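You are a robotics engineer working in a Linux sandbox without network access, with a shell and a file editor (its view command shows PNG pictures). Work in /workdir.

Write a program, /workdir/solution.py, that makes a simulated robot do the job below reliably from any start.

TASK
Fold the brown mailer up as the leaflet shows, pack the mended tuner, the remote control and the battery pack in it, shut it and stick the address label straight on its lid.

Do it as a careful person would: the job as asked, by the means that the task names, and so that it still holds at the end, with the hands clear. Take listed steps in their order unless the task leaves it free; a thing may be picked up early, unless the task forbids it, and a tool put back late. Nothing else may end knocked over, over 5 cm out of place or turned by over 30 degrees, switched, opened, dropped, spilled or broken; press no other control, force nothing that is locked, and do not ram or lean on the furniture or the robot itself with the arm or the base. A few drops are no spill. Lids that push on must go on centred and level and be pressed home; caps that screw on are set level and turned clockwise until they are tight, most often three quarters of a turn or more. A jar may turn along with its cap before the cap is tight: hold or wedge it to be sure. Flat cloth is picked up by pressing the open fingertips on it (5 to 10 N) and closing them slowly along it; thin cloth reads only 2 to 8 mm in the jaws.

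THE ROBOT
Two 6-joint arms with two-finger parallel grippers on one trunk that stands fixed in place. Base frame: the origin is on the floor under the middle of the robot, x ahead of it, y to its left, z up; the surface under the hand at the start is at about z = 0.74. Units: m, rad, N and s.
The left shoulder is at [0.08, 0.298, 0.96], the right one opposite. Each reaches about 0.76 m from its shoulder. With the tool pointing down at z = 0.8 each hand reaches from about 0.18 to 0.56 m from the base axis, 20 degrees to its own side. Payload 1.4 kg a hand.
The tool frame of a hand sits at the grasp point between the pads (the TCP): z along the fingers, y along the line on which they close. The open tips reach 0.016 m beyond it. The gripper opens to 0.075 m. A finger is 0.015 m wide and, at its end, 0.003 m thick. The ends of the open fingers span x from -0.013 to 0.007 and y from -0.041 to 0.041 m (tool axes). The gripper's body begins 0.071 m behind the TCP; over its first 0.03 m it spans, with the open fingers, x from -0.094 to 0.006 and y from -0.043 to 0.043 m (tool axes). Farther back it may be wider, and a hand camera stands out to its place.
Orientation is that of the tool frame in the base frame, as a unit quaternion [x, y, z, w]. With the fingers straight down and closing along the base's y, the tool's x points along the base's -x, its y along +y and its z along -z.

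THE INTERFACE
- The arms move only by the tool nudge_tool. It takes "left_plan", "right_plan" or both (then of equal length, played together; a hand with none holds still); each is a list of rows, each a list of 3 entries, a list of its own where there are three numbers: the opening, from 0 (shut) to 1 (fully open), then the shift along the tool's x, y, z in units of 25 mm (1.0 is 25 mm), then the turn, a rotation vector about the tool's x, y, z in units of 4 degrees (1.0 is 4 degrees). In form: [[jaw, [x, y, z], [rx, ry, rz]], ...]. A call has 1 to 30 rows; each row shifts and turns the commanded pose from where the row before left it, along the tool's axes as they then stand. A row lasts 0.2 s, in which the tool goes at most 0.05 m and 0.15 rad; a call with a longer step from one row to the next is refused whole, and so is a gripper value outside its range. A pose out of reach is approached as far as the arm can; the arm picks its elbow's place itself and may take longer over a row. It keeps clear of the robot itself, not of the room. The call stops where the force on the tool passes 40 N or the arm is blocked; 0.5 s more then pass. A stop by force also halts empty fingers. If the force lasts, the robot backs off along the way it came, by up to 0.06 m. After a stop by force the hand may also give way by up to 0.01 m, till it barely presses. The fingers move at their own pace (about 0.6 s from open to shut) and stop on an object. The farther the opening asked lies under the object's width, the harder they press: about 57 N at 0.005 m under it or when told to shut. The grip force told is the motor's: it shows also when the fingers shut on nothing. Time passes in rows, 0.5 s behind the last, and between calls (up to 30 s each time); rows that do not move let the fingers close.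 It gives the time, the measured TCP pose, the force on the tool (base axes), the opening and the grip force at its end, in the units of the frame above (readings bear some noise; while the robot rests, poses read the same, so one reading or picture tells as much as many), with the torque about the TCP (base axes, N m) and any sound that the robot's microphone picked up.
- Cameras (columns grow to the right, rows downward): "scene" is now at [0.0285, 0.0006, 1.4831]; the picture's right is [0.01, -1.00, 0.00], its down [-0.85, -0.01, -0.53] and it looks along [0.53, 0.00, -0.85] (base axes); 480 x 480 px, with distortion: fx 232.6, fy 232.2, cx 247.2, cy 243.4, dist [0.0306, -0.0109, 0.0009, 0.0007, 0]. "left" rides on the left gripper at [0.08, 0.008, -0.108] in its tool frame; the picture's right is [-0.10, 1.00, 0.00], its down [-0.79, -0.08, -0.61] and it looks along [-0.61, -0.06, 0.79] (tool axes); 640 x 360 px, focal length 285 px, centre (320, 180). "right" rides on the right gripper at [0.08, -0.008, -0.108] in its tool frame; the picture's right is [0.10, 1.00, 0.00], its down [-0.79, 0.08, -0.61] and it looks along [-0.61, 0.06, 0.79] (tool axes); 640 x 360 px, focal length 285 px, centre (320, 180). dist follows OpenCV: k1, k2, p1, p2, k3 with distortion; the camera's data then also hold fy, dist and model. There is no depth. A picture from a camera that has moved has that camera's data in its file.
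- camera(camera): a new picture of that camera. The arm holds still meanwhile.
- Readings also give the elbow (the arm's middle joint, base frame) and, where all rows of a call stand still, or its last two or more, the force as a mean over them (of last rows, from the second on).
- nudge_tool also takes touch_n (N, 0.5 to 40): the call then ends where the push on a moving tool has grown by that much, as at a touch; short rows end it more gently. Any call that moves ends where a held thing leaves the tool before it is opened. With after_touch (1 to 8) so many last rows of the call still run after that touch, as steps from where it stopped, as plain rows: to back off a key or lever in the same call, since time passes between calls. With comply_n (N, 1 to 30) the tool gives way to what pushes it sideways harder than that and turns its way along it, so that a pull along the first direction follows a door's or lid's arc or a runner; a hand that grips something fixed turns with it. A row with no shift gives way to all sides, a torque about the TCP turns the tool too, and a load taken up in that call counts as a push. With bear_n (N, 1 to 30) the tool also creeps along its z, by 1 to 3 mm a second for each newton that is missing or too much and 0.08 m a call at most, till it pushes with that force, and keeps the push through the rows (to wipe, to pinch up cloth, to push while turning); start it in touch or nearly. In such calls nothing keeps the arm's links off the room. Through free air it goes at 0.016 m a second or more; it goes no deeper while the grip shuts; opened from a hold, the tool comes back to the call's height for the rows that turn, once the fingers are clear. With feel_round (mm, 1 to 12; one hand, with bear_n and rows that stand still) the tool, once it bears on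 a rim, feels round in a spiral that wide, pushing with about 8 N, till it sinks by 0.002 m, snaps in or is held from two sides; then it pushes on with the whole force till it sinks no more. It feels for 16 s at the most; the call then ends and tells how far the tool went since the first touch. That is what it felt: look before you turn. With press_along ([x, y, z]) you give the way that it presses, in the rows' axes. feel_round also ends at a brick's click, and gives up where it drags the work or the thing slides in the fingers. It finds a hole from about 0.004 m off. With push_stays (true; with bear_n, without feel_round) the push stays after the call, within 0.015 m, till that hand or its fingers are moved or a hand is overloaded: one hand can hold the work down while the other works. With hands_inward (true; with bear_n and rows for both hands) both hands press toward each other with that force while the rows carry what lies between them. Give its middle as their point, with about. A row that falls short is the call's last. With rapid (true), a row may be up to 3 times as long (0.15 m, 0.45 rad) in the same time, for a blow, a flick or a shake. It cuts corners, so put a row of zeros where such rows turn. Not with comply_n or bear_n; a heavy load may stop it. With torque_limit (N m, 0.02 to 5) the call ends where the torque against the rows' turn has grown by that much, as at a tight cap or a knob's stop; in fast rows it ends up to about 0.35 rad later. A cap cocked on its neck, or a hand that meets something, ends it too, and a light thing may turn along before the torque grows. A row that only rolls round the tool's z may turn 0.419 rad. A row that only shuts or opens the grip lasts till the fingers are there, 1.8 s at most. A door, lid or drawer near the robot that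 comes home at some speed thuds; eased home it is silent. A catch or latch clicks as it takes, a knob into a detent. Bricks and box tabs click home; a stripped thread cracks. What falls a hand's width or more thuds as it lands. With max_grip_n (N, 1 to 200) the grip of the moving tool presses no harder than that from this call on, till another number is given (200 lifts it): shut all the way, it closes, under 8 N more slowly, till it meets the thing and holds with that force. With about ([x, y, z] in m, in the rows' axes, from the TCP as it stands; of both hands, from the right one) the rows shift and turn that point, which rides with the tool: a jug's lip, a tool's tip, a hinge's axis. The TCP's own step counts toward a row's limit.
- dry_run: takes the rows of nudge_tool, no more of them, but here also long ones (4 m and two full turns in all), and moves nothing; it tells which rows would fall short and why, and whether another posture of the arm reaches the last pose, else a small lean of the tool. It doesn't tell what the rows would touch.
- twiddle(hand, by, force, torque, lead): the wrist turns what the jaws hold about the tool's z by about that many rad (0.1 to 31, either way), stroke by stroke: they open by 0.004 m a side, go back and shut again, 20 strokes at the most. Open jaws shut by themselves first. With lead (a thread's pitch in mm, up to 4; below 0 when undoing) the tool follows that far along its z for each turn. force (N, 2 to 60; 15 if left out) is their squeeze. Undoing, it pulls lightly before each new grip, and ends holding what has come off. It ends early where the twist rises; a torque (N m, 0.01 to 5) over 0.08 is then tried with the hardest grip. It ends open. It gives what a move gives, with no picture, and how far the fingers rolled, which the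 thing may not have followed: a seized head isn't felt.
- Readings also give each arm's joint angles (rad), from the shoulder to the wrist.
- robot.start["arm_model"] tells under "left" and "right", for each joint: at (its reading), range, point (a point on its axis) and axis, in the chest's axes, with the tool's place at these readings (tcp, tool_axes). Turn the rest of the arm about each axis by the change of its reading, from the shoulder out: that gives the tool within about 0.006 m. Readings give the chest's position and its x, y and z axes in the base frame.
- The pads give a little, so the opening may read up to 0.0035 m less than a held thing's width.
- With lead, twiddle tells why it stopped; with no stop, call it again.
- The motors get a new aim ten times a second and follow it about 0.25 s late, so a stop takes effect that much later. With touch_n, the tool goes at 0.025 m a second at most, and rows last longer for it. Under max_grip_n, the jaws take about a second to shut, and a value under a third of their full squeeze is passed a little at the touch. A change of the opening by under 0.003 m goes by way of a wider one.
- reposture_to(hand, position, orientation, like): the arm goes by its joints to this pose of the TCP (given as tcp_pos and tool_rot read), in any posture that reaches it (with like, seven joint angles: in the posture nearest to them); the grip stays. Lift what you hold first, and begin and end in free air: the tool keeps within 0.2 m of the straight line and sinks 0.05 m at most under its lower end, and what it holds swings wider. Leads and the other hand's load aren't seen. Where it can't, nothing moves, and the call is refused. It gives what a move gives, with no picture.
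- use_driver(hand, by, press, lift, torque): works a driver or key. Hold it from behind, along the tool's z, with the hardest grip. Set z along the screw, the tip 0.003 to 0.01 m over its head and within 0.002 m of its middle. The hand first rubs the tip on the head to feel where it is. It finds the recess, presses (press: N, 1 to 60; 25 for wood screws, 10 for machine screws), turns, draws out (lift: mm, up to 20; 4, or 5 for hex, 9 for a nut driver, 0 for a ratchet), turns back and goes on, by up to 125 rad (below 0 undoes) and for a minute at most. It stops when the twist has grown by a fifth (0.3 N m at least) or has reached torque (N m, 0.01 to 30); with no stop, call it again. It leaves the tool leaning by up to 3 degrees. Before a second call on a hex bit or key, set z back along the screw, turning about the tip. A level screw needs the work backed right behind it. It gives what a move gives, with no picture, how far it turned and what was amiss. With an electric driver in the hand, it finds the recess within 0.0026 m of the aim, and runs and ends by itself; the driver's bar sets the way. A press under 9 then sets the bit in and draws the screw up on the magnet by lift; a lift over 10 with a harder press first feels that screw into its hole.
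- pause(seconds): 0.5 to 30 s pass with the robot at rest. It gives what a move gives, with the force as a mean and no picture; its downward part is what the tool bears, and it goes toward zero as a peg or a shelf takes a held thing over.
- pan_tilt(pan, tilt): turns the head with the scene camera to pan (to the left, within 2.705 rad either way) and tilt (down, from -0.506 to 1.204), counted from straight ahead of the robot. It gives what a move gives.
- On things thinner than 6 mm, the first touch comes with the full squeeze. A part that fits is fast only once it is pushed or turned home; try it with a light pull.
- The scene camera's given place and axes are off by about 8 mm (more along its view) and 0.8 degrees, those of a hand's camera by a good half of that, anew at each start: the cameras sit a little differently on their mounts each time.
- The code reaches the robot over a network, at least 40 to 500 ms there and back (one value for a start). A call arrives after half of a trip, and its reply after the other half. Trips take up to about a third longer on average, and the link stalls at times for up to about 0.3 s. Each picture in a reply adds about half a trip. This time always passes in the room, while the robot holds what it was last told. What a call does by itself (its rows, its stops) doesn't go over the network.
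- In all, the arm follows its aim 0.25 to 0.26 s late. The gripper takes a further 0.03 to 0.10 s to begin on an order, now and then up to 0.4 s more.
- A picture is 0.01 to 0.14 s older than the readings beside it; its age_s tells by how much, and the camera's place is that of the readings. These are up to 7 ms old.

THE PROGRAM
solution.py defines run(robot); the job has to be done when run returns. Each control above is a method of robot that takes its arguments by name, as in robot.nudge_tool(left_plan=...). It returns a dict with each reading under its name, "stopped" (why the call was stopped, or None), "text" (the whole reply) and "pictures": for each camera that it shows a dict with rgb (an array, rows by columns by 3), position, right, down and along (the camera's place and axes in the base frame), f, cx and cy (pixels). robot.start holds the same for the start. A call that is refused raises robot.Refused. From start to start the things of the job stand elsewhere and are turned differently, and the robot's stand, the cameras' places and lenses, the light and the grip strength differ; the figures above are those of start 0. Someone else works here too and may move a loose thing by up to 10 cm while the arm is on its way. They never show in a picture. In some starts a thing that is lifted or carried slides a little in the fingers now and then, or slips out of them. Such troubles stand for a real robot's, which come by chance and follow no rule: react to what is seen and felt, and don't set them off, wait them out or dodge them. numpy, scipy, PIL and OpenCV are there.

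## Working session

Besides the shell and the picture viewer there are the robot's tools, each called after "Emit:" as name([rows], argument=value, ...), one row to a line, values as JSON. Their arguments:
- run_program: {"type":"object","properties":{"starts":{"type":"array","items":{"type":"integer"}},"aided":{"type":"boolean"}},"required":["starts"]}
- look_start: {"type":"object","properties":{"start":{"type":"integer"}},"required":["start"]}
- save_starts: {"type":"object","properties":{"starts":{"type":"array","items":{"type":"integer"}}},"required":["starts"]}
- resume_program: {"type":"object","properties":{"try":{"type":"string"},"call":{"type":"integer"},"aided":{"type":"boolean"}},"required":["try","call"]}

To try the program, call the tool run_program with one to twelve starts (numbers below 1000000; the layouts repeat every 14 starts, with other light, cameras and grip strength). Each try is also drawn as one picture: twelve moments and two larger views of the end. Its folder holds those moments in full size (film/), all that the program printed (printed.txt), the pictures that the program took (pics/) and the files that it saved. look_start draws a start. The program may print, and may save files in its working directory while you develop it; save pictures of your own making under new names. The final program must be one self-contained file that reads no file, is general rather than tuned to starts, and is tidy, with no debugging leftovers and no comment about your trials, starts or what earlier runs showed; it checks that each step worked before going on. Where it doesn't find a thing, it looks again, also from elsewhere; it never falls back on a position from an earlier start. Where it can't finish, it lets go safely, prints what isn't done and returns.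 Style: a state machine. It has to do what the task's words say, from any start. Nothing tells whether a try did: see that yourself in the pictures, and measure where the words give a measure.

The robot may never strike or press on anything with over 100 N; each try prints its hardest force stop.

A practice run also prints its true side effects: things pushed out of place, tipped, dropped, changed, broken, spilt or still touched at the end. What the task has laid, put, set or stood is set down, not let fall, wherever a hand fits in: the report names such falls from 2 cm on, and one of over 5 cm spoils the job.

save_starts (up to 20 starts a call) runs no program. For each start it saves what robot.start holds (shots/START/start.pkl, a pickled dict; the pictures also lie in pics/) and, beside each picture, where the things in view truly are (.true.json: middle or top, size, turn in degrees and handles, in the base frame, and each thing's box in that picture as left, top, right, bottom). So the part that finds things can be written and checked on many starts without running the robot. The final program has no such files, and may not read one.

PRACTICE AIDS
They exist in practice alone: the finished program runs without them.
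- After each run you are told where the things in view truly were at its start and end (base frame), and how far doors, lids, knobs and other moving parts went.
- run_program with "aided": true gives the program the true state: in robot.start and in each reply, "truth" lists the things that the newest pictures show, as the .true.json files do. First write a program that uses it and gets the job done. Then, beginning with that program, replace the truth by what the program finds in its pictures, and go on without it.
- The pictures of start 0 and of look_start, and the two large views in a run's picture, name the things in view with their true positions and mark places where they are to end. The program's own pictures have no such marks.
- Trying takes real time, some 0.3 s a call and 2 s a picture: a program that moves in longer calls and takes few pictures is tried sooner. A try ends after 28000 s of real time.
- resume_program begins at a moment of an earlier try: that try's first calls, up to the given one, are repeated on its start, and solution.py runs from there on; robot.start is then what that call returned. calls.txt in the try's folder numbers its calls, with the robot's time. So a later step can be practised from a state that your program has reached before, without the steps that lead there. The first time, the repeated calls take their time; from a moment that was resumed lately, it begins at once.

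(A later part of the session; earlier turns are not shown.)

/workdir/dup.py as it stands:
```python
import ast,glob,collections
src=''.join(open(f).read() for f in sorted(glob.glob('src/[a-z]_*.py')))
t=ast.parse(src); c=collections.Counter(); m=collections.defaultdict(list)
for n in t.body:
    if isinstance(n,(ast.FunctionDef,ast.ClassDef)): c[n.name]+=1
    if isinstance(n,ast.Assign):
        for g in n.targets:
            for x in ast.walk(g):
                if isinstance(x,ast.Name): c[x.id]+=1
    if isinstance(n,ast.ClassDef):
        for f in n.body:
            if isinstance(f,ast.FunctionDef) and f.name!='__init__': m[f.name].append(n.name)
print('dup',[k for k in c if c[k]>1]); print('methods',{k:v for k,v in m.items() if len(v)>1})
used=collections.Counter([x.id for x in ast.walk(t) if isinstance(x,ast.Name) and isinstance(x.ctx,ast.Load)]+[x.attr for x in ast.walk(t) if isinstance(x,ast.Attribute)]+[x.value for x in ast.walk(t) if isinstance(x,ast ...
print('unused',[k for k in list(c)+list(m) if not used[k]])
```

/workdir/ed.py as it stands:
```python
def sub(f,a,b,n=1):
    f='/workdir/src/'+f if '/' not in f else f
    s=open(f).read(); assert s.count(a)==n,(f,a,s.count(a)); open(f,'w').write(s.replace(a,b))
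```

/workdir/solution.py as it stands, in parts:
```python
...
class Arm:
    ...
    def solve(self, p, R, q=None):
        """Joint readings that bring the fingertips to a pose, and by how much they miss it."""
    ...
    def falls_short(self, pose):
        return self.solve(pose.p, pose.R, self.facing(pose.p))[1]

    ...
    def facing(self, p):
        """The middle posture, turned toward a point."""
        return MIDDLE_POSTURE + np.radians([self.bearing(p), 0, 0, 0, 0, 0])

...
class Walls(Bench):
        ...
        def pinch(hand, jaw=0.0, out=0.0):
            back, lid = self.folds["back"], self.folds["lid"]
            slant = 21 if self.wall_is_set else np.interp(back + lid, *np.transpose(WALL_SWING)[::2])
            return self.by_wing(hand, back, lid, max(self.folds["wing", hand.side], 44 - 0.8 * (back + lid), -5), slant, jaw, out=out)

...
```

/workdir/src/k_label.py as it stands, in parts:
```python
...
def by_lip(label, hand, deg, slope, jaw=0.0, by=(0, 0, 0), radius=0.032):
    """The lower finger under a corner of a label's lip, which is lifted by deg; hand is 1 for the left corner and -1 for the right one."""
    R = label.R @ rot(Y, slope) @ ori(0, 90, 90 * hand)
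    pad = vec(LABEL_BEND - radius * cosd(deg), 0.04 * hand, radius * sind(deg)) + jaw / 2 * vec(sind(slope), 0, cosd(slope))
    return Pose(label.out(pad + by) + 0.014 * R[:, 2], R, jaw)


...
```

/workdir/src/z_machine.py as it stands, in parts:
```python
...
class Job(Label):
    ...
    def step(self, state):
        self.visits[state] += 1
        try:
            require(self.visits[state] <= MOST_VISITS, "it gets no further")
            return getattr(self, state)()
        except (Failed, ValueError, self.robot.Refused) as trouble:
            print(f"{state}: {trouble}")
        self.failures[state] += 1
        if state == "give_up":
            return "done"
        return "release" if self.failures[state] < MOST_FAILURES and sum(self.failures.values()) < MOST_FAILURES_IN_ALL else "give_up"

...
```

```bash
cd /workdir && cat src/j_lid.py src/k_label.py
```

```text
# ---------------------------------------------------------------- shutting the lid

SHUT = {"back": 88.5, "lid": 93, "tuck": 86, LEFT_WING: 90, RIGHT_WING: 90}
AJAR = {"lid": 59, "tuck": 32}
LID_TOP = 0.078


class Lid(Goods):
    def by_tuck(self, deg, jaw=0.0, out=0.0, down=0.0):
        """The left hand's pinch on its end of the tuck flap."""
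        pose = self.on("tuck", {**self.folds, "tuck": max(deg, 0)}, (0.292 + out * sind(30), 0.064 + out * cosd(30), CARD / 2), ori(-120, 90, -90), jaw)
        return {self.left: pose.but(push=-down * Z)}

    def cup(self, arm, lid, v, ahead=0.036, behind=0.0, inward=0.0, closing=0.0):
        """The fingers round the lid's side edge, one behind the lid and one ahead of it, against the wing."""
        s = arm.side
        return self.on("lid", {"back": self.folds["back"], "lid": lid}, (0.212, s * v, (ahead - behind) / 2),
                       ori(-s * 106, 90, -s * 90), ahead + behind, (0, -s * inward, closing))

    def bend_lid_wings(self):
        """Each hand takes its wing; one holds the lid while the other bends its wing far in."""
        left, right = self.both

        def wing(arm, deg, jaw=0.0, out=0.0, down=0.0):
            return {arm: self.by_wing(arm, self.folds["back"], self.folds["lid"], deg, 45, jaw, -down * Z, out, 0.216)}

        def as_they_stand(jaw, out=0.0):
            return {**wing(left, self.folds[LEFT_WING], jaw, out), **wing(right, self.folds[RIGHT_WING], jaw, out)}

        if self.folds[RIGHT_WING] < 35:
            self.move({right: self.at((-0.04, -0.22, 0.13), ori(0, 38), 0.04)}, speed=0.2)
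            self.carry_tray(self.closing_place)
        self.move({arm: self.at((-0.01, arm.side * 0.23, 0.16), ori(-arm.side * 60, 45), 0.05) for arm in self.both}, speed=0.2)
        if min(self.folds[panel] for panel in WINGS) < 52:
            self.move(as_they_stand(0.05, 0.06), speed=0.15)
            self.locate("lid", *WINGS)
            self.move(as_they_stand(0.05, 0.05), as_they_stand(0.05), speed=0.08)
            self.grip(self.both, 0.0, 60, rest=5)
            require(all(holds(arm, ONE_CARD) for arm in self.both), "a wing is not between the fingers")
            self.folds.update(back=88, lid=6)
            self.box = Frame(self.closing_place.o + 0.022 * X, self.closing_place.yaw)
            self.move(*[{**wing(left, deg, down=2), **wing(right, 20, down=2)} for deg in (35, 70, 95, 125)], speed=0.06)
            self.move(*[wing(left, deg, down=2) for deg in (95, 66)], *[wing(right, deg, down=2) for deg in (45, 70, 95, 125)], speed=0.06)
            self.folds.update(dict.fromkeys(WINGS, 62))
            self.move(wing(right, 95), as_they_stand(0.0), speed=0.08)
            self.grip(self.both, 0.03, rest=4)
            self.move(as_they_stand(0.03, 0.06))
            self.folds.update(back=86, lid=0)
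        return "bend_tuck"

    def bend_tuck(self):
        left, right = self.both
        self.move({**self.by_tuck(self.folds["tuck"], 0.05, 0.07), right: self.cup(right, self.folds["lid"], 0.17)})
        self.locate("lid", "tuck", *WINGS)
        require(min(self.folds[panel] for panel in WINGS) > 45, "the lid's wings do not stay bent")
        if self.folds["tuck"] < 28:
            self.move(self.by_tuck(self.folds["tuck"], 0.05, 0.05), self.by_tuck(self.folds["tuck"], 0.05), speed=0.08)
            self.grip([left], 0.0, 60, rest=5)
            require(holds(left, ONE_CARD), "the tuck flap is not between the fingers")
            self.folds.update(back=88, lid=3)
            self.move(*[self.by_tuck(deg, down=3) for deg in np.linspace(self.folds["tuck"], 88, 5)], speed=0.06)
            self.move(self.by_tuck(65, down=1), self.by_tuck(42), speed=0.08)
            self.grip([left], 0.03, rest=4)
            self.move(self.by_tuck(42, 0.03, 0.08))
            self.folds.update(back=86, lid=0, tuck=38)
        return "lower_lid"

    def lower_lid(self):
        """Both hands push the wings in and lower the lid till the wings are between the side walls; the right one then clamps its wing to the lid."""
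        left, right = self.both

        def cups(lid, v, **more):
            return {arm: self.cup(arm, lid, v, **more) for arm in self.both}

        self.move(cups(self.folds["lid"], 0.165, behind=0.03))
        self.locate("lid", "tuck")
        require(self.folds["tuck"] > 22, "the tuck flap does not stay bent")
        lid = self.folds["lid"]
        self.move(cups(lid, 0.13, behind=0.03))
        self.move(cups(lid, 0.1, behind=0.03, inward=1), cups(lid, 0.082, behind=0.02, inward=2), cups(lid + 2, 0.07, behind=0.002, inward=3), speed=0.04)
        self.folds["back"] = 89
        self.move(*[cups(deg, 0.069, inward=3, closing=1.4) for deg in np.linspace(min(lid + 10, 50), 50, 4)], speed=0.04)
        self.move({right: self.cup(right, 50, 0.066, 0.004, -0.004, 3, 1.4)}, speed=0.02, rest=4, max_grip_n=60)
        require(holds(right, (0.004, 0.012)), "the lid and its wing are not between the fingers")
        self.box = Frame(self.box.out((-0.012, 0, 0)), self.box.yaw)
        self.move({left: self.cup(left, 50, 0.1), right: self.cup(right, 50, 0.066, 0.004, -0.004).but(push=-1.5 * Z)}, {left: self.cup(left, 50, 0.15)}, speed=0.05)
        self.folds.update({"lid": 50, LEFT_WING: 86, RIGHT_WING: 172})
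        return "tuck_in"

    def tuck_in(self):
        """The left fingers, astride the lid's front crease, fold the flap under and lead it in behind the front wall."""
        left, right = self.both

        def ridge(lid, tuck, on_flap, on_lid, load=0.0, flap_gap=0.0, lid_gap=0.0, down=0.0):
            folds = {"back": 90, "lid": lid, "tuck": tuck}
            a, b = folded("tuck", folds, (0.262 + on_flap, -0.02, -0.001 - flap_gap)), folded("lid", folds, (0.262 - on_lid, -0.02, -0.002 - lid_gap))
            force, span = load * 0.2 / on_flap * placement("tuck", folds)[0][:, 2], b - a
            R = rot(Y, -np.degrees(np.arctan2(span[2], span[0]))) @ ori(-90, 35)
            return {left: self.at((a + b) / 2, R, np.linalg.norm(span), force - down * Z),
                    right: self.cup(right, lid, 0.066, 0.004, -0.004).but(push=-self.box.R @ force * (1, 1, 0.6) - 1.5 * Z)}

        self.move({left: self.at((-0.02, 0.15, 0.18), ori(-90, 60), 0.06)}, speed=0.15)
        self.locate("lid", LEFT_WING)
        require(self.folds["lid"] > 35 and self.folds[LEFT_WING] > 72, "the lid's wings are not between the side walls")
        self.folds["back"] = 89
        self.move(ridge(50, 38, 0.048, 0.015, 0, 0.02, 0.02), speed=0.15)
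        self.move(ridge(50, 38, 0.048, 0.015, lid_gap=0.008), speed=0.05)
        self.move(ridge(50, 60, 0.048, 0.02, 0.5, lid_gap=0.008), ridge(50, 80, 0.046, 0.025, 0.9, lid_gap=0.008), speed=0.04)
        self.move(ridge(52, 100, 0.042, 0.032, 1.0), ridge(55, 120, 0.038, 0.035, 0.4), speed=0.04)
        self.move(ridge(68, 112, 0.038, 0.035, down=2), speed=0.04)
        self.move({right: self.cup(right, 68, 0.068, 0.016)}, rest=3)
        self.move({right: self.cup(right, 68, 0.14, 0.016)}, speed=0.06)
        self.move({left: ridge(69, 96, 0.03, 0.035)[left].but(jaw=0.058, push=-3 * Z)}, rest=3, max_grip_n=200)
        self.folds.update({"lid": 69, "tuck": 95, RIGHT_WING: 90})
        return "press_lid"

    def on_lid(self, deg, down=0.0, above=0.0):
        return {self.left: self.at(folded("lid", {"back": 90, "lid": deg}, (0.227, 0, -0.003)) + above * Z, ori(-90, 35), 0.06, -down * Z, 1)}

    def press_lid(self):
        self.move(self.on_lid(80, 3), self.on_lid(90, 4), self.on_lid(90, 9), speed=0.03)
        self.move(self.on_lid(90), self.on_lid(90, above=0.03), speed=0.04)
        self.move({arm: self.at((-0.04, arm.side * 0.12, 0.16), ori(-arm.side * 50, 25), JAW_MAX) for arm in self.both})
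        self.folds |= SHUT | AJAR
        views = self.match_mailer({"back": 6, "lid": 4}, [self.folds | SHUT])
        top = self.box.patch((-0.045, 0.045), (-0.08, 0.08), LID_TOP)
        if min(view.samples(top, np.float32(brownness(view.rgb))).mean() for view in views[:2]) < 0.93:
            self.folds |= AJAR
            raise Failed("the lid does not stay shut")
        self.fast |= SHUT
        return "turn_parcel"

    def return_to_lid(self):
        self.move(self.on_lid(self.folds["lid"], above=0.05), speed=0.18)
        self.move(self.on_lid(self.folds["lid"]), speed=0.04)
        return "press_lid"

    def lift_lid(self):
        """A lid that has come down with its flap outside is lifted by the flap."""
        def under_flap(lid, v, gap):
            return {self.left: self.at(folded("tuck", {**self.folds, "lid": lid}, (0.305, v, CARD + gap)), ori(-90, 70))}

        lid = self.folds["lid"]
        self.move(under_flap(lid, 0.15, 0.012))
        self.move(under_flap(lid, 0.06, 0.012), under_flap(lid, 0.06, 0.003), under_flap(35, 0.06, 0.003), speed=0.05)
        self.move(under_flap(42, 0.16, 0.012))
        self.folds["lid"] = 44
        return "assess"


# ---------------------------------------------------------------- the address label

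FEEDER_TOP = TABLE + 0.075
LABEL_BEND = -0.0167  # from the label's middle to where it bends when its lip is lifted
LAID_PART = Thing("laid part of the label", 0.066, 0.1, 0.0, "white")
LABEL_PLACE = vec(0.002, -0.02, LID_TOP)
SCOOP = ((18, 0.027), (30, 0.027), (45, 0.029), (65, 0.032))  # the lip's angle, and the finger's distance from the bend


def by_lip(label, hand, deg, slope, jaw=0.0, by=(0, 0, 0), radius=0.032):
    """The lower finger under a corner of a label's lip, which is lifted by deg; hand is 1 for the left corner and -1 for the right one."""
    R = label.R @ rot(Y, slope) @ ori(0, 90, 90 * hand)
    pad = vec(LABEL_BEND - radius * cosd(deg), 0.04 * hand, radius * sind(deg)) + jaw / 2 * vec(sind(slope), 0, cosd(slope))
    return Pose(label.out(pad + by) + 0.014 * R[:, 2], R, jaw)


class Label(Lid):
    peeled_from = None  # the label's frame on the feeder, while the right hand should be holding it
    label_corner, label_is_laid, label_is_straight = 1, False, False

    def turn_parcel(self):
        self.drag(self.labelling_place, 0.0, 0.07, LID_TOP)
        self.park()
        return "press_label" if self.label_is_laid else "peel_label"

    def on_feeder(self, view, near):
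        """The label's frame, its lip toward -u, or None if the feeder does not hold it."""
        frame, match = find_thing(view, LABEL, near, 0.12, 45)
        if match < LABEL.sure:
            return None
        strip, black = np.mgrid[0.058:0.085:5j, -0.04:0.04:9j, 0:1].T[0], colour_layers(view)["black"]
        ways = [Frame(frame.o, wrap(frame.yaw + turn)) for turn in (0, 90, 180, 270) if abs(wrap(frame.yaw + turn)) < 75]
        return max(ways, key=lambda way: view.warp(way.out(strip), black).mean())

    def view_feeder(self, near):
        self.move({self.right: self.viewpoint(self.right, near.o + 0.04 * X, 0, -20, 0, 0.24)}, speed=0.18)
        return self.on_feeder(self.look(self.right), near)

    def peel_label(self):
        """The right hand scoops up a corner of the label's lip, pinches it and pulls, rolling a little so that it peels from that corner."""
        right = self.right
        label = self.view_feeder(self.seek(LABEL, right, FEEDER_TOP))
        require(label, "the label is not on its feeder")
        farther = 1 if label.yaw < 0 else -1
        pinch = by_lip(label, farther, 70, 70)
        hand = self.label_corner = farther if right.solve(pinch.p, pinch.R, right.facing(pinch.p))[1] < 0.001 else -farther
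        slope = np.interp(by_lip(label, hand, 0, 90).p[0], (0.22, 0.25), (82, 70))  # steeper beside the beam
        self.move({right: by_lip(label, hand, 10, slope, 0.04, (-0.01, 0, 0.05))}, speed=0.18, max_grip_n=200)
        self.move(*[{right: by_lip(label, hand, 10, slope, 0.04, (-0.014, 0, z))} for z in (0.025, 0.005)], speed=0.05)
        self.move(*[{right: by_lip(label, hand, deg, slope, 0.04, radius=radius)} for deg, radius in SCOOP], speed=0.03)
        self.move({right: by_lip(label, hand, slope, slope)}, speed=0.02, rest=3)
        self.peeled_from = label
        self.move({right: by_lip(label, hand, 78, 78).but(push=4 * Z)}, speed=0.04)
        taut = right.now
        for rolls in ((1, 2, 3, 4, 5), (5, 7, 9), (9, 12), (12, 16)):
            for roll in rolls:
                pull = np.interp(roll, (1, 5, 16), (6, 10, 14))
                self.move({right: Pose(taut.p, rot(label.R[:, 0], hand * roll) @ taut.R, 0.0, label.R @ vec(-0.2 * pull, 0.5 * roll * hand, pull))}, speed=0.04)
            self.move({right: taut.but(0.02 * Z)}, speed=0.04)
            if right.now.p[2] > taut.p[2] + 0.009:
                self.move({right: taut.but(0.1 * Z)})
                return "lay_label"
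        self.peeled_from = None
        raise Failed("the label does not come off its feeder")

    def check_feeder(self):
        """The fingers cannot feel the label, so the head looks whether it has left the feeder."""
        if find_thing(self.look(), LABEL, self.peeled_from, 0.04, 30)[1] < 1:
            return "lay_label"
        self.peeled_from = None
        return "peel_label"

    def on_label(self, u, v, z=0.0, jaw=0.0):
        return self.at(LABEL_PLACE + [u, v, z], ori(-75, 40), jaw)

    def lay_label(self):
        """The label is laid on the lid far edge first, square with the mailer, and pressed on by the left hand."""
        left, right = self.both

        def held(x, z):
            return {right: by_lip(aim, self.label_corner, 45, 45, by=(x, 0, z))}

        self.move({left: self.on_label(0.025, 0.07, 0.06, JAW_MAX)}, speed=0.2)
        self.locate()
        aim = Frame(self.box.out(LABEL_PLACE), self.box.yaw)
        self.move(held(0.0, 0.13), held(0.02, 0.08))
        self.move(*[held(x, z) for x, z in ((0.032, 0.056), (0.026, 0.046), (0.012, 0.032), (0.003, 0.016), (0, 0.003))], speed=0.03)
        match = find_thing(self.look(left), LAID_PART, Frame(aim.out(-LABEL_BEND * X), aim.yaw), 0.03, 20)[1]
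        require(match > 0.7 or self.visits["check_feeder"], "the label is not in the fingers")
        self.move({left: self.on_label(0.02, 0, 0.03)})
        self.peeled_from, self.label_is_laid = None, True
        self.hold_down(left, self.on_label(0.02, 0), 5)
        self.move({right: by_lip(aim, self.label_corner, 45, 45, 0.012, (0, 0, 0.004))}, speed=0.03, rest=3)
        self.move({right: by_lip(aim, self.label_corner, 42, 45, 0.012, radius=0.064)}, speed=0.03)
        self.move({right: by_lip(aim, self.label_corner, 60, 55, 0.012, radius=0.104)})
        self.let_up(left)
        self.move({right: right.goal.but(vec(0, -0.1, 0.02))}, {right: self.parked(right)}, speed=0.2)
        return "press_label"

    def label_on_lid(self):
        """The label's frame on the lid as the left hand sees it, or None."""
        place = Frame(self.box.out(LABEL_PLACE), self.box.yaw)
        self.move({self.left: self.viewpoint(self.left, place.out((0, -0.04, 0)), -15, -10, 0, 0.24)})
        self.locate()
        frame, match = find_thing(self.look(self.left), LABEL, place, 0.06, 45)
        return frame if match > 1.1 else None

    def press_label(self):
        left, label = self.left, self.label_on_lid()
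        require(label, "the label is not on the lid")
        for u, v in np.mgrid[0.033:-0.033:3j, -0.033:0.033:3j].reshape(2, -1).T:
            dab = Pose(label.out((u, v, 0)), self.box.R @ ori(-75, 35))
            self.move({left: dab.but(0.015 * Z)}, rest=0)
            self.move({left: dab}, {left: dab.but(push=-4 * Z)}, speed=0.03)
            self.move({left: dab}, {left: dab.but(0.015 * Z)}, rest=0)
        label = self.label_on_lid()
        require(label, "the label did not stay on the lid")
        self.label_is_straight = abs(wrap(label.yaw - self.box.yaw, 90)) < 5
        self.park()
        return "done"
```

```bash
cd /workdir && python3 - <<'E'
from ed import sub
sub('z_machine.py','except (Failed, ValueError, self.robot.Refused) as trouble:','except (Failed, ValueError, IndexError, cv2.error, self.robot.Refused) as trouble:')
sub('k_label.py','''        pinch = by_lip(label, farther, 70, 70)
        hand = self.label_corner = farther if right.solve(pinch.p, pinch.R, right.facing(pinch.p))[1] < 0.001 else -farther
''','''        hand = self.label_corner = farther if right.falls_short(by_lip(label, farther, 70, 70)) < 0.001 else -farther
''')
E
cat src/[a-z]_*.py > solution.py && python3 -c "import solution" && python3 dup.py; wc solution.py; cp solution.py old/solution_118_tidy.py; cp -r src old/src_118; grep -n "open(\|truth\|print(" solution.py
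```

```text
dup []
methods {'toward': ['Pose', 'Frame'], 'at': ['EdgeMap', 'Bench']}
unused ['run']
  2338  14310 121469 solution.py
1678:def footprint(thing, frame, ends=0.0, sides=0.0):
1765:        room = KDTree(np.vstack([self.taken] + [footprint(other, frame) for other, frame in self.goods.items() if other is not thing]))
1772:                gap = room.query(footprint(thing, frame, 0.0, 0.01))[0].min()
1773:                if gap > 0.01 and not any(in_zone(*zone, footprint(thing, frame, 0.002, 0.002)).any() for zone in zones):
1848:        end = max(footprint(thing, frame, -0.015, -thing.width / 2), key=by.dot) + thing.height * Z
1870:            if any(in_zone(*zone, footprint(thing, self.goods[thing])).any() for zone in zones) and self.move_aside(thing, zones):
1929:        shown = view.warp(footprint(thing, frame, -0.005, -0.005)[None] + thing.height * Z, colour_layers(view)[thing.colour]).mean()
1944:            if not frame or in_zone(self.box, PACKING_SPACE, footprint(thing, frame)).all():
1946:            outline, top = [self.box.into(footprint(thing, frame, inset, inset))[:, :2] for inset in (0, -0.013)]
2257:            print(f"{state}: {trouble}")
2338:    print("Not done: " + "; ".join(undone) if undone else "The mailer is folded, packed, shut and labelled.")
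```

Emit:
run_program(starts=[140,141,142,143,144,145,160,147,148,149,150,152], aided=false)

```text
start 140: the program ran to its end; ended at 1151 s after 794 calls; force stops 0; side effects: none; picture: runs/118_start140/film.png
truly, at the start (base frame, m): brown mailer middle [0.385, 0.107, 0.741], turned -63.0 degrees; mended tuner middle [0.776, 0.331, 0.749], turned -32.0 degrees; brown mailer inside top [0.389, 0.109, 0.743], turned -63.0 degrees; remote control middle [0.377, 0.381, 0.748], turned -113.0 degrees; battery pack middle [0.595, 0.393, 0.748], turned 91.0 degrees; address label middle [0.394, -0.341, 0.815], turned -92.0 degrees; brown mailer front wall middle [0.296, 0.062, 0.741], turned to 0.0 degrees (shut 90.0, open 0.0); brown mailer right front ear middle [0.355, -0.052, 0.741], turned to -0.0 degrees (shut 90.0, open 0.0); brown mailer left wall top middle [0.304, 0.268, 0.741], turned to 0.0 degrees (shut 90.0, open 0.0); brown mailer left inner wall middle [0.286, 0.303, 0.741], turned to 0.0 degrees (shut 90.0, open 0.0); brown mailer left outer wall middle [0.322, 0.232, 0.741], turned to 0.0 degrees (shut 90.0, open 0.0); brown mailer left back ear middle [0.416, 0.267, 0.741], turned to 0.0 degrees (shut 90.0, open 0.0); brown mailer left front ear middle [0.239, 0.177, 0.741], turned to -0.0 degrees (shut 90.0, open 0.0); brown mailer right outer wall middle [0.449, -0.018, 0.741], turned to -0.0 degrees (shut 90.0, open 0.0); brown mailer right wall top middle [0.467, -0.053, 0.741], turned to 0.0 degrees (shut 90.0, open 0.0); brown mailer left lid wing middle [0.51, 0.304, 0.741], turned to 0.0 degrees (shut 90.0, open 0.0)
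truly, at the end (base frame, m): address label middle [0.456, -0.08, 0.814], turned -72.0 degrees; label feeder middle [0.427, -0.342, 0.777], turned -92.0 degrees; folded grey t-shirt middle [0.458, 0.611, 0.769], turned -89.0 degrees; folded grey t-shirt middle [0.475, 0.616, 0.749], turned -91.0 degrees; brown mailer right front ear middle [0.448, -0.165, 0.779], turned to 89.7 degrees (shut 90.0, open 0.0); brown mailer right wall top middle [0.485, -0.154, 0.815], turned to 87.4 degrees (shut 90.0, open 0.0); brown mailer right outer wall middle [0.486, -0.157, 0.778], turned to 89.6 degrees (shut 90.0, open 0.0); brown mailer right inner wall middle [0.484, -0.15, 0.779], turned to 92.1 degrees (shut 90.0, open 0.0); brown mailer right lid wing middle [0.482, -0.14, 0.785], turned to 103.0 degrees (shut 90.0, open 0.0); brown mailer front wall middle [0.39, -0.08, 0.778], turned to 84.3 degrees (shut 90.0, open 0.0); brown mailer tuck flap middle [0.395, -0.078, 0.777], turned to 88.3 degrees (shut 90.0, open 0.0); green t-shirt middle [0.628, -0.356, 0.763], its own corners (two of the hem, then the upper outer ends) [[0.696, -0.296, 0.746], [0.612, -0.377, 0.742], [0.585, -0.191, 0.741], [0.75, -0.264, 0.741]], the middle of its top edge [0.644, -0.22, 0.748], 21% lying open; brown mailer lid middle [0.454, -0.058, 0.812], turned to 91.2 degrees (shut 90.0, open 0.0)
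truly, parts that move: brown mailer front wall turns from 90 (shut) to 0 (open) degrees: 0 at the start, 0 to 92.1 on the way, 84.3 at the end; brown mailer right front ear turns from 90 (shut) to 0 (open) degrees: -0 at the start, -0 to 172 on the way, 89.7 at the end; brown mailer left wall top turns from 90 (shut) to 0 (open) degrees: 0 at the start, -0.1 to 99.1 on the way, 88.7 at the end; brown mailer left inner wall turns from 90 (shut) to 0 (open) degrees: 0 at the start, -0.2 to 111 on the way, 90.7 at the end; brown mailer left outer wall turns from 90 (shut) to 0 (open) degrees: 0 at the start, -0.2 to 90.4 on the way, 89.6 at the end; brown mailer left back ear turns from 90 (shut) to 0 (open) degrees: 0 at the start, -5 to 169.8 on the way, 89.6 at the end; brown mailer left front ear turns from 90 (shut) to 0 (open) degrees: -0 at the start, -0 to 172 on the way, 89.7 at the end; brown mailer right outer wall turns from 90 (shut) to 0 (open) degrees: -0 at the start, -0.1 to 90.6 on the way, 89.6 at the end
pack: the mended tuner slipped from the fingers
The mailer is folded, packed, shut and labelled.

start 141: the program ran to its end; ended at 1042 s after 735 calls; force stops 0; side effects: none; picture: runs/118_start141/film.png
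truly, at the start (base frame, m): brown mailer middle [0.36, 0.023, 0.741], turned -110.0 degrees; mended tuner middle [0.29, 0.265, 0.749], turned -13.0 degrees; brown mailer inside top [0.364, 0.022, 0.743], turned -110.0 degrees; remote control middle [0.442, 0.327, 0.748], turned -100.0 degrees; battery pack middle [0.659, 0.235, 0.748], turned 19.0 degrees; address label middle [0.321, -0.304, 0.815], turned -121.0 degrees; brown mailer right outer wall middle [0.312, -0.108, 0.741], turned to 0.0 degrees (shut 90.0, open 0.0); brown mailer right front ear middle [0.222, -0.063, 0.741], turned to -0.0 degrees (shut 90.0, open 0.0); brown mailer left front ear middle [0.313, 0.178, 0.741], turned to -0.0 degrees (shut 90.0, open 0.0); brown mailer right wall top middle [0.298, -0.145, 0.741], turned to 0.0 degrees (shut 90.0, open 0.0); brown mailer right inner wall middle [0.284, -0.182, 0.741], turned to 0.0 degrees (shut 90.0, open 0.0); brown mailer left wall top middle [0.423, 0.192, 0.741], turned to 0.0 degrees (shut 90.0, open 0.0); brown mailer left inner wall middle [0.437, 0.228, 0.741], turned to 0.0 degrees (shut 90.0, open 0.0); brown mailer left outer wall middle [0.409, 0.154, 0.741], turned to -0.0 degrees (shut 90.0, open 0.0); brown mailer front wall middle [0.267, 0.058, 0.741], turned to 0.0 degrees (shut 90.0, open 0.0); brown mailer right back ear middle [0.408, -0.132, 0.741], turned to 0.0 degrees (shut 90.0, open 0.0)
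truly, at the end (base frame, m): address label middle [0.451, -0.079, 0.814], turned -75.0 degrees; label feeder middle [0.35, -0.321, 0.777], turned -121.0 degrees; folded grey t-shirt middle [0.459, 0.561, 0.769], turned -89.0 degrees; folded grey t-shirt middle [0.476, 0.566, 0.749], turned -91.0 degrees; brown mailer right front ear middle [0.441, -0.163, 0.779], turned to 89.5 degrees (shut 90.0, open 0.0); brown mailer right wall top middle [0.478, -0.152, 0.815], turned to 86.4 degrees (shut 90.0, open 0.0); brown mailer right outer wall middle [0.479, -0.156, 0.778], turned to 89.6 degrees (shut 90.0, open 0.0); brown mailer right inner wall middle [0.477, -0.149, 0.779], turned to 93.0 degrees (shut 90.0, open 0.0); brown mailer right lid wing middle [0.476, -0.138, 0.785], turned to 102.9 degrees (shut 90.0, open 0.0); brown mailer front wall middle [0.386, -0.074, 0.778], turned to 84.4 degrees (shut 90.0, open 0.0); green t-shirt middle [0.628, -0.406, 0.763], its own corners (two of the hem, then the upper outer ends) [[0.696, -0.347, 0.746], [0.612, -0.427, 0.742], [0.585, -0.241, 0.741], [0.75, -0.314, 0.742]], the middle of its top edge [0.644, -0.271, 0.748], 21% lying open; brown mailer tuck flap middle [0.393, -0.072, 0.777], turned to 87.7 degrees (shut 90.0, open 0.0)
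truly, parts that move: brown mailer right outer wall turns from 90 (shut) to 0 (open) degrees: 0 at the start, -0.1 to 90.7 on the way, 89.6 at the end; brown mailer right front ear turns from 90 (shut) to 0 (open) degrees: -0 at the start, -0 to 172 on the way, 89.5 at the end; brown mailer left front ear turns from 90 (shut) to 0 (open) degrees: -0 at the start, -0 to 172 on the way, 89.7 at the end; brown mailer right wall top turns from 90 (shut) to 0 (open) degrees: 0 at the start, -0.2 to 91.2 on the way, 86.4 at the end; brown mailer right inner wall turns from 90 (shut) to 0 (open) degrees: 0 at the start, -0.4 to 111.3 on the way, 93 at the end; brown mailer left wall top turns from 90 (shut) to 0 (open) degrees: 0 at the start, -0.2 to 99.2 on the way, 89.1 at the end; brown mailer left inner wall turns from 90 (shut) to 0 (open) degrees: 0 at the start, -0.4 to 109.2 on the way, 90.2 at the end; brown mailer left outer wall turns from 90 (shut) to 0 (open) degrees: -0 at the start, -0.1 to 90.4 on the way, 89.6 at the end
The mailer is folded, packed, shut and labelled.

start 142: the program ran to its end; ended at 1172 s after 712 calls; force stops 0; side effects: none; picture: runs/118_start142/film.png
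truly, at the start (base frame, m): brown mailer middle [0.424, -0.03, 0.741], turned -92.0 degrees; mended tuner middle [0.594, 0.285, 0.749], turned -173.0 degrees; brown mailer inside top [0.428, -0.03, 0.743], turned -92.0 degrees; remote control middle [0.351, 0.251, 0.748], turned -22.0 degrees; battery pack middle [0.74, 0.183, 0.748], turned 116.0 degrees; address label middle [0.368, -0.364, 0.815], turned -98.0 degrees; brown mailer right front ear middle [0.321, -0.155, 0.741], turned to -0.0 degrees (shut 90.0, open 0.0); brown mailer front wall middle [0.324, -0.027, 0.741], turned to 0.0 degrees (shut 90.0, open 0.0); brown mailer right outer wall middle [0.42, -0.17, 0.741], turned to -0.0 degrees (shut 90.0, open 0.0); brown mailer right wall top middle [0.419, -0.209, 0.741], turned to 0.0 degrees (shut 90.0, open 0.0); brown mailer right inner wall middle [0.418, -0.249, 0.741], turned to 0.0 degrees (shut 90.0, open 0.0); brown mailer left front ear middle [0.329, 0.102, 0.741], turned to -0.0 degrees (shut 90.0, open 0.0); brown mailer right back ear middle [0.52, -0.162, 0.741], turned to 0.0 degrees (shut 90.0, open 0.0); brown mailer back wall middle [0.525, -0.033, 0.741], turned to 0.0 degrees (shut 90.0, open 0.0); brown mailer left outer wall middle [0.429, 0.11, 0.741], turned to 0.0 degrees (shut 90.0, open 0.0); label feeder middle [0.401, -0.368, 0.777], turned -98.0 degrees
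truly, at the end (base frame, m): address label middle [0.453, -0.078, 0.814], turned -74.0 degrees; label feeder middle [0.401, -0.368, 0.777], turned -98.0 degrees; folded grey t-shirt middle [0.508, 0.511, 0.769], turned -89.0 degrees; folded grey t-shirt middle [0.525, 0.516, 0.749], turned -91.0 degrees; brown mailer right front ear middle [0.44, -0.164, 0.78], turned to 89.9 degrees (shut 90.0, open 0.0); brown mailer right wall top middle [0.477, -0.153, 0.815], turned to 82.5 degrees (shut 90.0, open 0.0); brown mailer right outer wall middle [0.478, -0.156, 0.778], turned to 89.7 degrees (shut 90.0, open 0.0); brown mailer right inner wall middle [0.476, -0.149, 0.779], turned to 96.9 degrees (shut 90.0, open 0.0); brown mailer right lid wing middle [0.475, -0.139, 0.785], turned to 103.0 degrees (shut 90.0, open 0.0); brown mailer front wall middle [0.383, -0.077, 0.778], turned to 83.8 degrees (shut 90.0, open 0.0); brown mailer tuck flap middle [0.389, -0.075, 0.777], turned to 87.9 degrees (shut 90.0, open 0.0); brown mailer lid middle [0.449, -0.057, 0.812], turned to 91.6 degrees (shut 90.0, open 0.0)
truly, parts that move: brown mailer right front ear turns from 90 (shut) to 0 (open) degrees: -0 at the start, -0 to 172 on the way, 89.9 at the end; brown mailer front wall turns from 90 (shut) to 0 (open) degrees: 0 at the start, 0 to 92.1 on the way, 83.8 at the end; brown mailer right outer wall turns from 90 (shut) to 0 (open) degrees: -0 at the start, -0.1 to 91.7 on the way, 89.7 at the end; brown mailer right wall top turns from 90 (shut) to 0 (open) degrees: 0 at the start, 0 to 86.9 on the way, 82.5 at the end; brown mailer right inner wall turns from 90 (shut) to 0 (open) degrees: 0 at the start, 0 to 112.5 on the way, 96.9 at the end; brown mailer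 left front ear turns from 90 (shut) to 0 (open) degrees: -0 at the start, -0 to 172 on the way, 89.6 at the end; brown mailer right back ear turns from 90 (shut) to 0 (open) degrees: 0 at the start, -5.4 to 171.8 on the way, 89.6 at the end; brown mailer back wall turns from 90 (shut) to 0 (open) degrees: 0 at the start, 0 to 93 on the way, 90.5 at the end
The mailer is folded, packed, shut and labelled.

start 143: the program ran to its end; ended at 1190 s after 709 calls; force stops 0; side effects: none; picture: runs/118_start143/film.png
truly, at the start (base frame, m): brown mailer middle [0.349, -0.102, 0.742], turned -105.0 degrees; mended tuner middle [0.548, 0.152, 0.749], turned 28.0 degrees; brown mailer inside top [0.353, -0.103, 0.743], turned -105.0 degrees; remote control middle [0.367, 0.258, 0.748], turned -90.0 degrees; battery pack middle [0.278, 0.143, 0.748], turned 127.0 degrees; address label middle [0.328, -0.455, 0.815], turned -108.0 degrees; folded grey t-shirt middle [0.409, 0.461, 0.769], turned -89.0 degrees; folded grey t-shirt middle [0.426, 0.466, 0.749], turned -91.0 degrees; brown mailer right front ear middle [0.221, -0.201, 0.742], turned to -0.0 degrees (shut 90.0, open 0.0); brown mailer right outer wall middle [0.314, -0.237, 0.742], turned to -0.0 degrees (shut 90.0, open 0.0); brown mailer right wall top middle [0.304, -0.276, 0.742], turned to 0.0 degrees (shut 90.0, open 0.0); brown mailer front wall middle [0.252, -0.077, 0.742], turned to -0.0 degrees (shut 90.0, open 0.0); brown mailer right inner wall middle [0.294, -0.314, 0.742], turned to 0.0 degrees (shut 90.0, open 0.0); brown mailer right back ear middle [0.412, -0.252, 0.742], turned to -0.0 degrees (shut 90.0, open 0.0); brown mailer back wall middle [0.447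, -0.128, 0.742], turned to 0.0 degrees (shut 90.0, open 0.0); white button middle [0.337, 0.689, 0.755], turned -90.0 degrees
truly, at the end (base frame, m): address label middle [0.458, -0.085, 0.814], turned -70.0 degrees; label feeder middle [0.36, -0.465, 0.777], turned -108.0 degrees; folded grey t-shirt middle [0.409, 0.461, 0.769], turned -89.0 degrees; folded grey t-shirt middle [0.426, 0.466, 0.749], turned -91.0 degrees; brown mailer right front ear middle [0.458, -0.168, 0.779], turned to 89.6 degrees (shut 90.0, open 0.0); brown mailer right wall top middle [0.494, -0.154, 0.815], turned to 86.0 degrees (shut 90.0, open 0.0); green t-shirt middle [0.578, -0.506, 0.763], its own corners (two of the hem, then the upper outer ends) [[0.646, -0.447, 0.746], [0.562, -0.527, 0.742], [0.541, -0.333, 0.741], [0.7, -0.414, 0.741]], the middle of its top edge [0.594, -0.371, 0.748], 21% lying open; black button middle [0.337, 0.731, 0.755], turned -90.0 degrees; range knob middle [0.445, 0.7, 0.76], turned -90.0 degrees; brown mailer right outer wall middle [0.495, -0.157, 0.778], turned to 89.6 degrees (shut 90.0, open 0.0); brown mailer right inner wall middle [0.493, -0.15, 0.779], turned to 93.4 degrees (shut 90.0, open 0.0); brown mailer right lid wing middle [0.49, -0.14, 0.785], turned to 103.0 degrees (shut 90.0, open 0.0); brown mailer front wall middle [0.395, -0.085, 0.778], turned to 84.3 degrees (shut 90.0, open 0.0); brown mailer tuck flap middle [0.401, -0.082, 0.777], turned to 88.0 degrees (shut 90.0, open 0.0)
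truly, parts that move: brown mailer right front ear turns from 90 (shut) to 0 (open) degrees: -0 at the start, -0 to 172 on the way, 89.6 at the end; brown mailer right outer wall turns from 90 (shut) to 0 (open) degrees: -0 at the start, -0 to 90.4 on the way, 89.6 at the end; brown mailer right wall top turns from 90 (shut) to 0 (open) degrees: 0 at the start, -0.5 to 91.1 on the way, 86 at the end; brown mailer front wall turns from 90 (shut) to 0 (open) degrees: -0 at the start, -0 to 91.3 on the way, 84.3 at the end; brown mailer right inner wall turns from 90 (shut) to 0 (open) degrees: 0 at the start, -0.7 to 111.7 on the way, 93.4 at the end; brown mailer right back ear turns from 90 (shut) to 0 (open) degrees: -0 at the start, -4.4 to 169.5 on the way, 89.6 at the end; brown mailer back wall turns from 90 (shut) to 0 (open) degrees: 0 at the start, 0 to 91.1 on the way, 90.6 at the end; brown mailer right lid wing turns from 90 (shut) to 0 (open) degrees: 1 at the start, -9.1 to 172 on the way, 103 at the end
The mailer is folded, packed, shut and labelled.

start 144: the program ran to its end; ended at 1256 s after 721 calls; force stops 0; side effects: none; picture: runs/118_start144/film.png
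truly, at the start (base frame, m): brown mailer middle [0.383, -0.06, 0.741], turned -77.0 degrees; mended tuner middle [0.509, 0.192, 0.749], turned -37.0 degrees; brown mailer inside top [0.387, -0.059, 0.743], turned -77.0 degrees; remote control middle [0.311, 0.248, 0.748], turned -95.0 degrees; battery pack middle [0.654, 0.279, 0.748], turned 46.0 degrees; address label middle [0.33, -0.402, 0.815], turned -108.0 degrees; folded grey t-shirt middle [0.409, 0.511, 0.769], turned -89.0 degrees; brown mailer front wall middle [0.286, -0.083, 0.741], turned to 0.0 degrees (shut 90.0, open 0.0); brown mailer right front ear middle [0.316, -0.208, 0.741], turned to -0.0 degrees (shut 90.0, open 0.0); folded grey t-shirt middle [0.426, 0.516, 0.749], turned -91.0 degrees; brown mailer right outer wall middle [0.415, -0.197, 0.741], turned to -0.0 degrees (shut 90.0, open 0.0); brown mailer right wall top middle [0.424, -0.235, 0.741], turned to 0.0 degrees (shut 90.0, open 0.0); brown mailer right inner wall middle [0.433, -0.274, 0.741], turned to 0.0 degrees (shut 90.0, open 0.0); brown mailer left front ear middle [0.257, 0.043, 0.741], turned to -0.0 degrees (shut 90.0, open 0.0); brown mailer back wall middle [0.481, -0.037, 0.741], turned to 0.0 degrees (shut 90.0, open 0.0); brown mailer right back ear middle [0.509, -0.163, 0.741], turned to 0.0 degrees (shut 90.0, open 0.0)
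truly, at the end (base frame, m): address label middle [0.455, -0.083, 0.814], turned -73.0 degrees; label feeder middle [0.361, -0.412, 0.777], turned -108.0 degrees; folded grey t-shirt middle [0.409, 0.511, 0.769], turned -89.0 degrees; folded grey t-shirt middle [0.426, 0.516, 0.749], turned -91.0 degrees; brown mailer right front ear middle [0.447, -0.165, 0.779], turned to 89.6 degrees (shut 90.0, open 0.0); brown mailer right wall top middle [0.483, -0.153, 0.815], turned to 86.0 degrees (shut 90.0, open 0.0); green t-shirt middle [0.578, -0.456, 0.763], its own corners (two of the hem, then the upper outer ends) [[0.646, -0.397, 0.746], [0.562, -0.477, 0.742], [0.535, -0.291, 0.741], [0.7, -0.364, 0.742]], the middle of its top edge [0.594, -0.321, 0.748], 21% lying open; brown mailer right outer wall middle [0.484, -0.156, 0.778], turned to 89.6 degrees (shut 90.0, open 0.0); brown mailer right inner wall middle [0.482, -0.15, 0.779], turned to 93.4 degrees (shut 90.0, open 0.0); white button middle [0.337, 0.739, 0.755], turned -90.0 degrees; brown mailer right lid wing middle [0.48, -0.139, 0.785], turned to 103.0 degrees (shut 90.0, open 0.0); brown mailer front wall middle [0.388, -0.079, 0.778], turned to 84.3 degrees (shut 90.0, open 0.0); brown mailer tuck flap middle [0.394, -0.077, 0.777], turned to 88.0 degrees (shut 90.0, open 0.0)
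truly, parts that move: brown mailer front wall turns from 90 (shut) to 0 (open) degrees: 0 at the start, 0 to 92.1 on the way, 84.3 at the end; brown mailer right front ear turns from 90 (shut) to 0 (open) degrees: -0 at the start, -0 to 172 on the way, 89.6 at the end; brown mailer right outer wall turns from 90 (shut) to 0 (open) degrees: -0 at the start, -0.1 to 90.4 on the way, 89.6 at the end; brown mailer right wall top turns from 90 (shut) to 0 (open) degrees: 0 at the start, -0.4 to 90.9 on the way, 86 at the end; brown mailer right inner wall turns from 90 (shut) to 0 (open) degrees: 0 at the start, -0.7 to 112.1 on the way, 93.4 at the end; brown mailer left front ear turns from 90 (shut) to 0 (open) degrees: -0 at the start, -0 to 172 on the way, 89.7 at the end; brown mailer back wall turns from 90 (shut) to 0 (open) degrees: 0 at the start, 0 to 91.9 on the way, 90.6 at the end; brown mailer right back ear turns from 90 (shut) to 0 (open) degrees: 0 at the start, -4.2 to 169.7 on the way, 89.6 at the end
The mailer is folded, packed, shut and labelled.

start 145: the program ran to its end; ended at 1534 s after 821 calls; force stops 0; side effects: none; picture: runs/118_start145/film.png
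truly, at the start (base frame, m): brown mailer middle [0.38, 0.066, 0.742], turned -75.0 degrees; mended tuner middle [0.548, 0.339, 0.749], turned -13.0 degrees; brown mailer inside top [0.384, 0.067, 0.743], turned -75.0 degrees; remote control middle [0.345, 0.345, 0.748], turned -88.0 degrees; battery pack middle [0.688, 0.307, 0.748], turned -116.0 degrees; address label middle [0.344, -0.385, 0.815], turned -93.0 degrees; brown mailer left inner wall middle [0.323, 0.277, 0.742], turned to -0.0 degrees (shut 90.0, open 0.0); brown mailer left wall top middle [0.334, 0.239, 0.742], turned to -0.0 degrees (shut 90.0, open 0.0); brown mailer front wall middle [0.283, 0.039, 0.741], turned to 0.0 degrees (shut 90.0, open 0.0); brown mailer right front ear middle [0.318, -0.085, 0.742], turned to 0.0 degrees (shut 90.0, open 0.0); brown mailer left outer wall middle [0.344, 0.201, 0.742], turned to 0.1 degrees (shut 90.0, open 0.0); brown mailer left front ear middle [0.251, 0.164, 0.741], turned to -0.0 degrees (shut 90.0, open 0.0); brown mailer right outer wall middle [0.417, -0.07, 0.742], turned to 0.0 degrees (shut 90.0, open 0.0); brown mailer left back ear middle [0.443, 0.216, 0.742], turned to 0.0 degrees (shut 90.0, open 0.0); brown mailer right wall top middle [0.427, -0.108, 0.742], turned to -0.0 degrees (shut 90.0, open 0.0); brown mailer right inner wall middle [0.437, -0.146, 0.742], turned to -0.0 degrees (shut 90.0, open 0.0)
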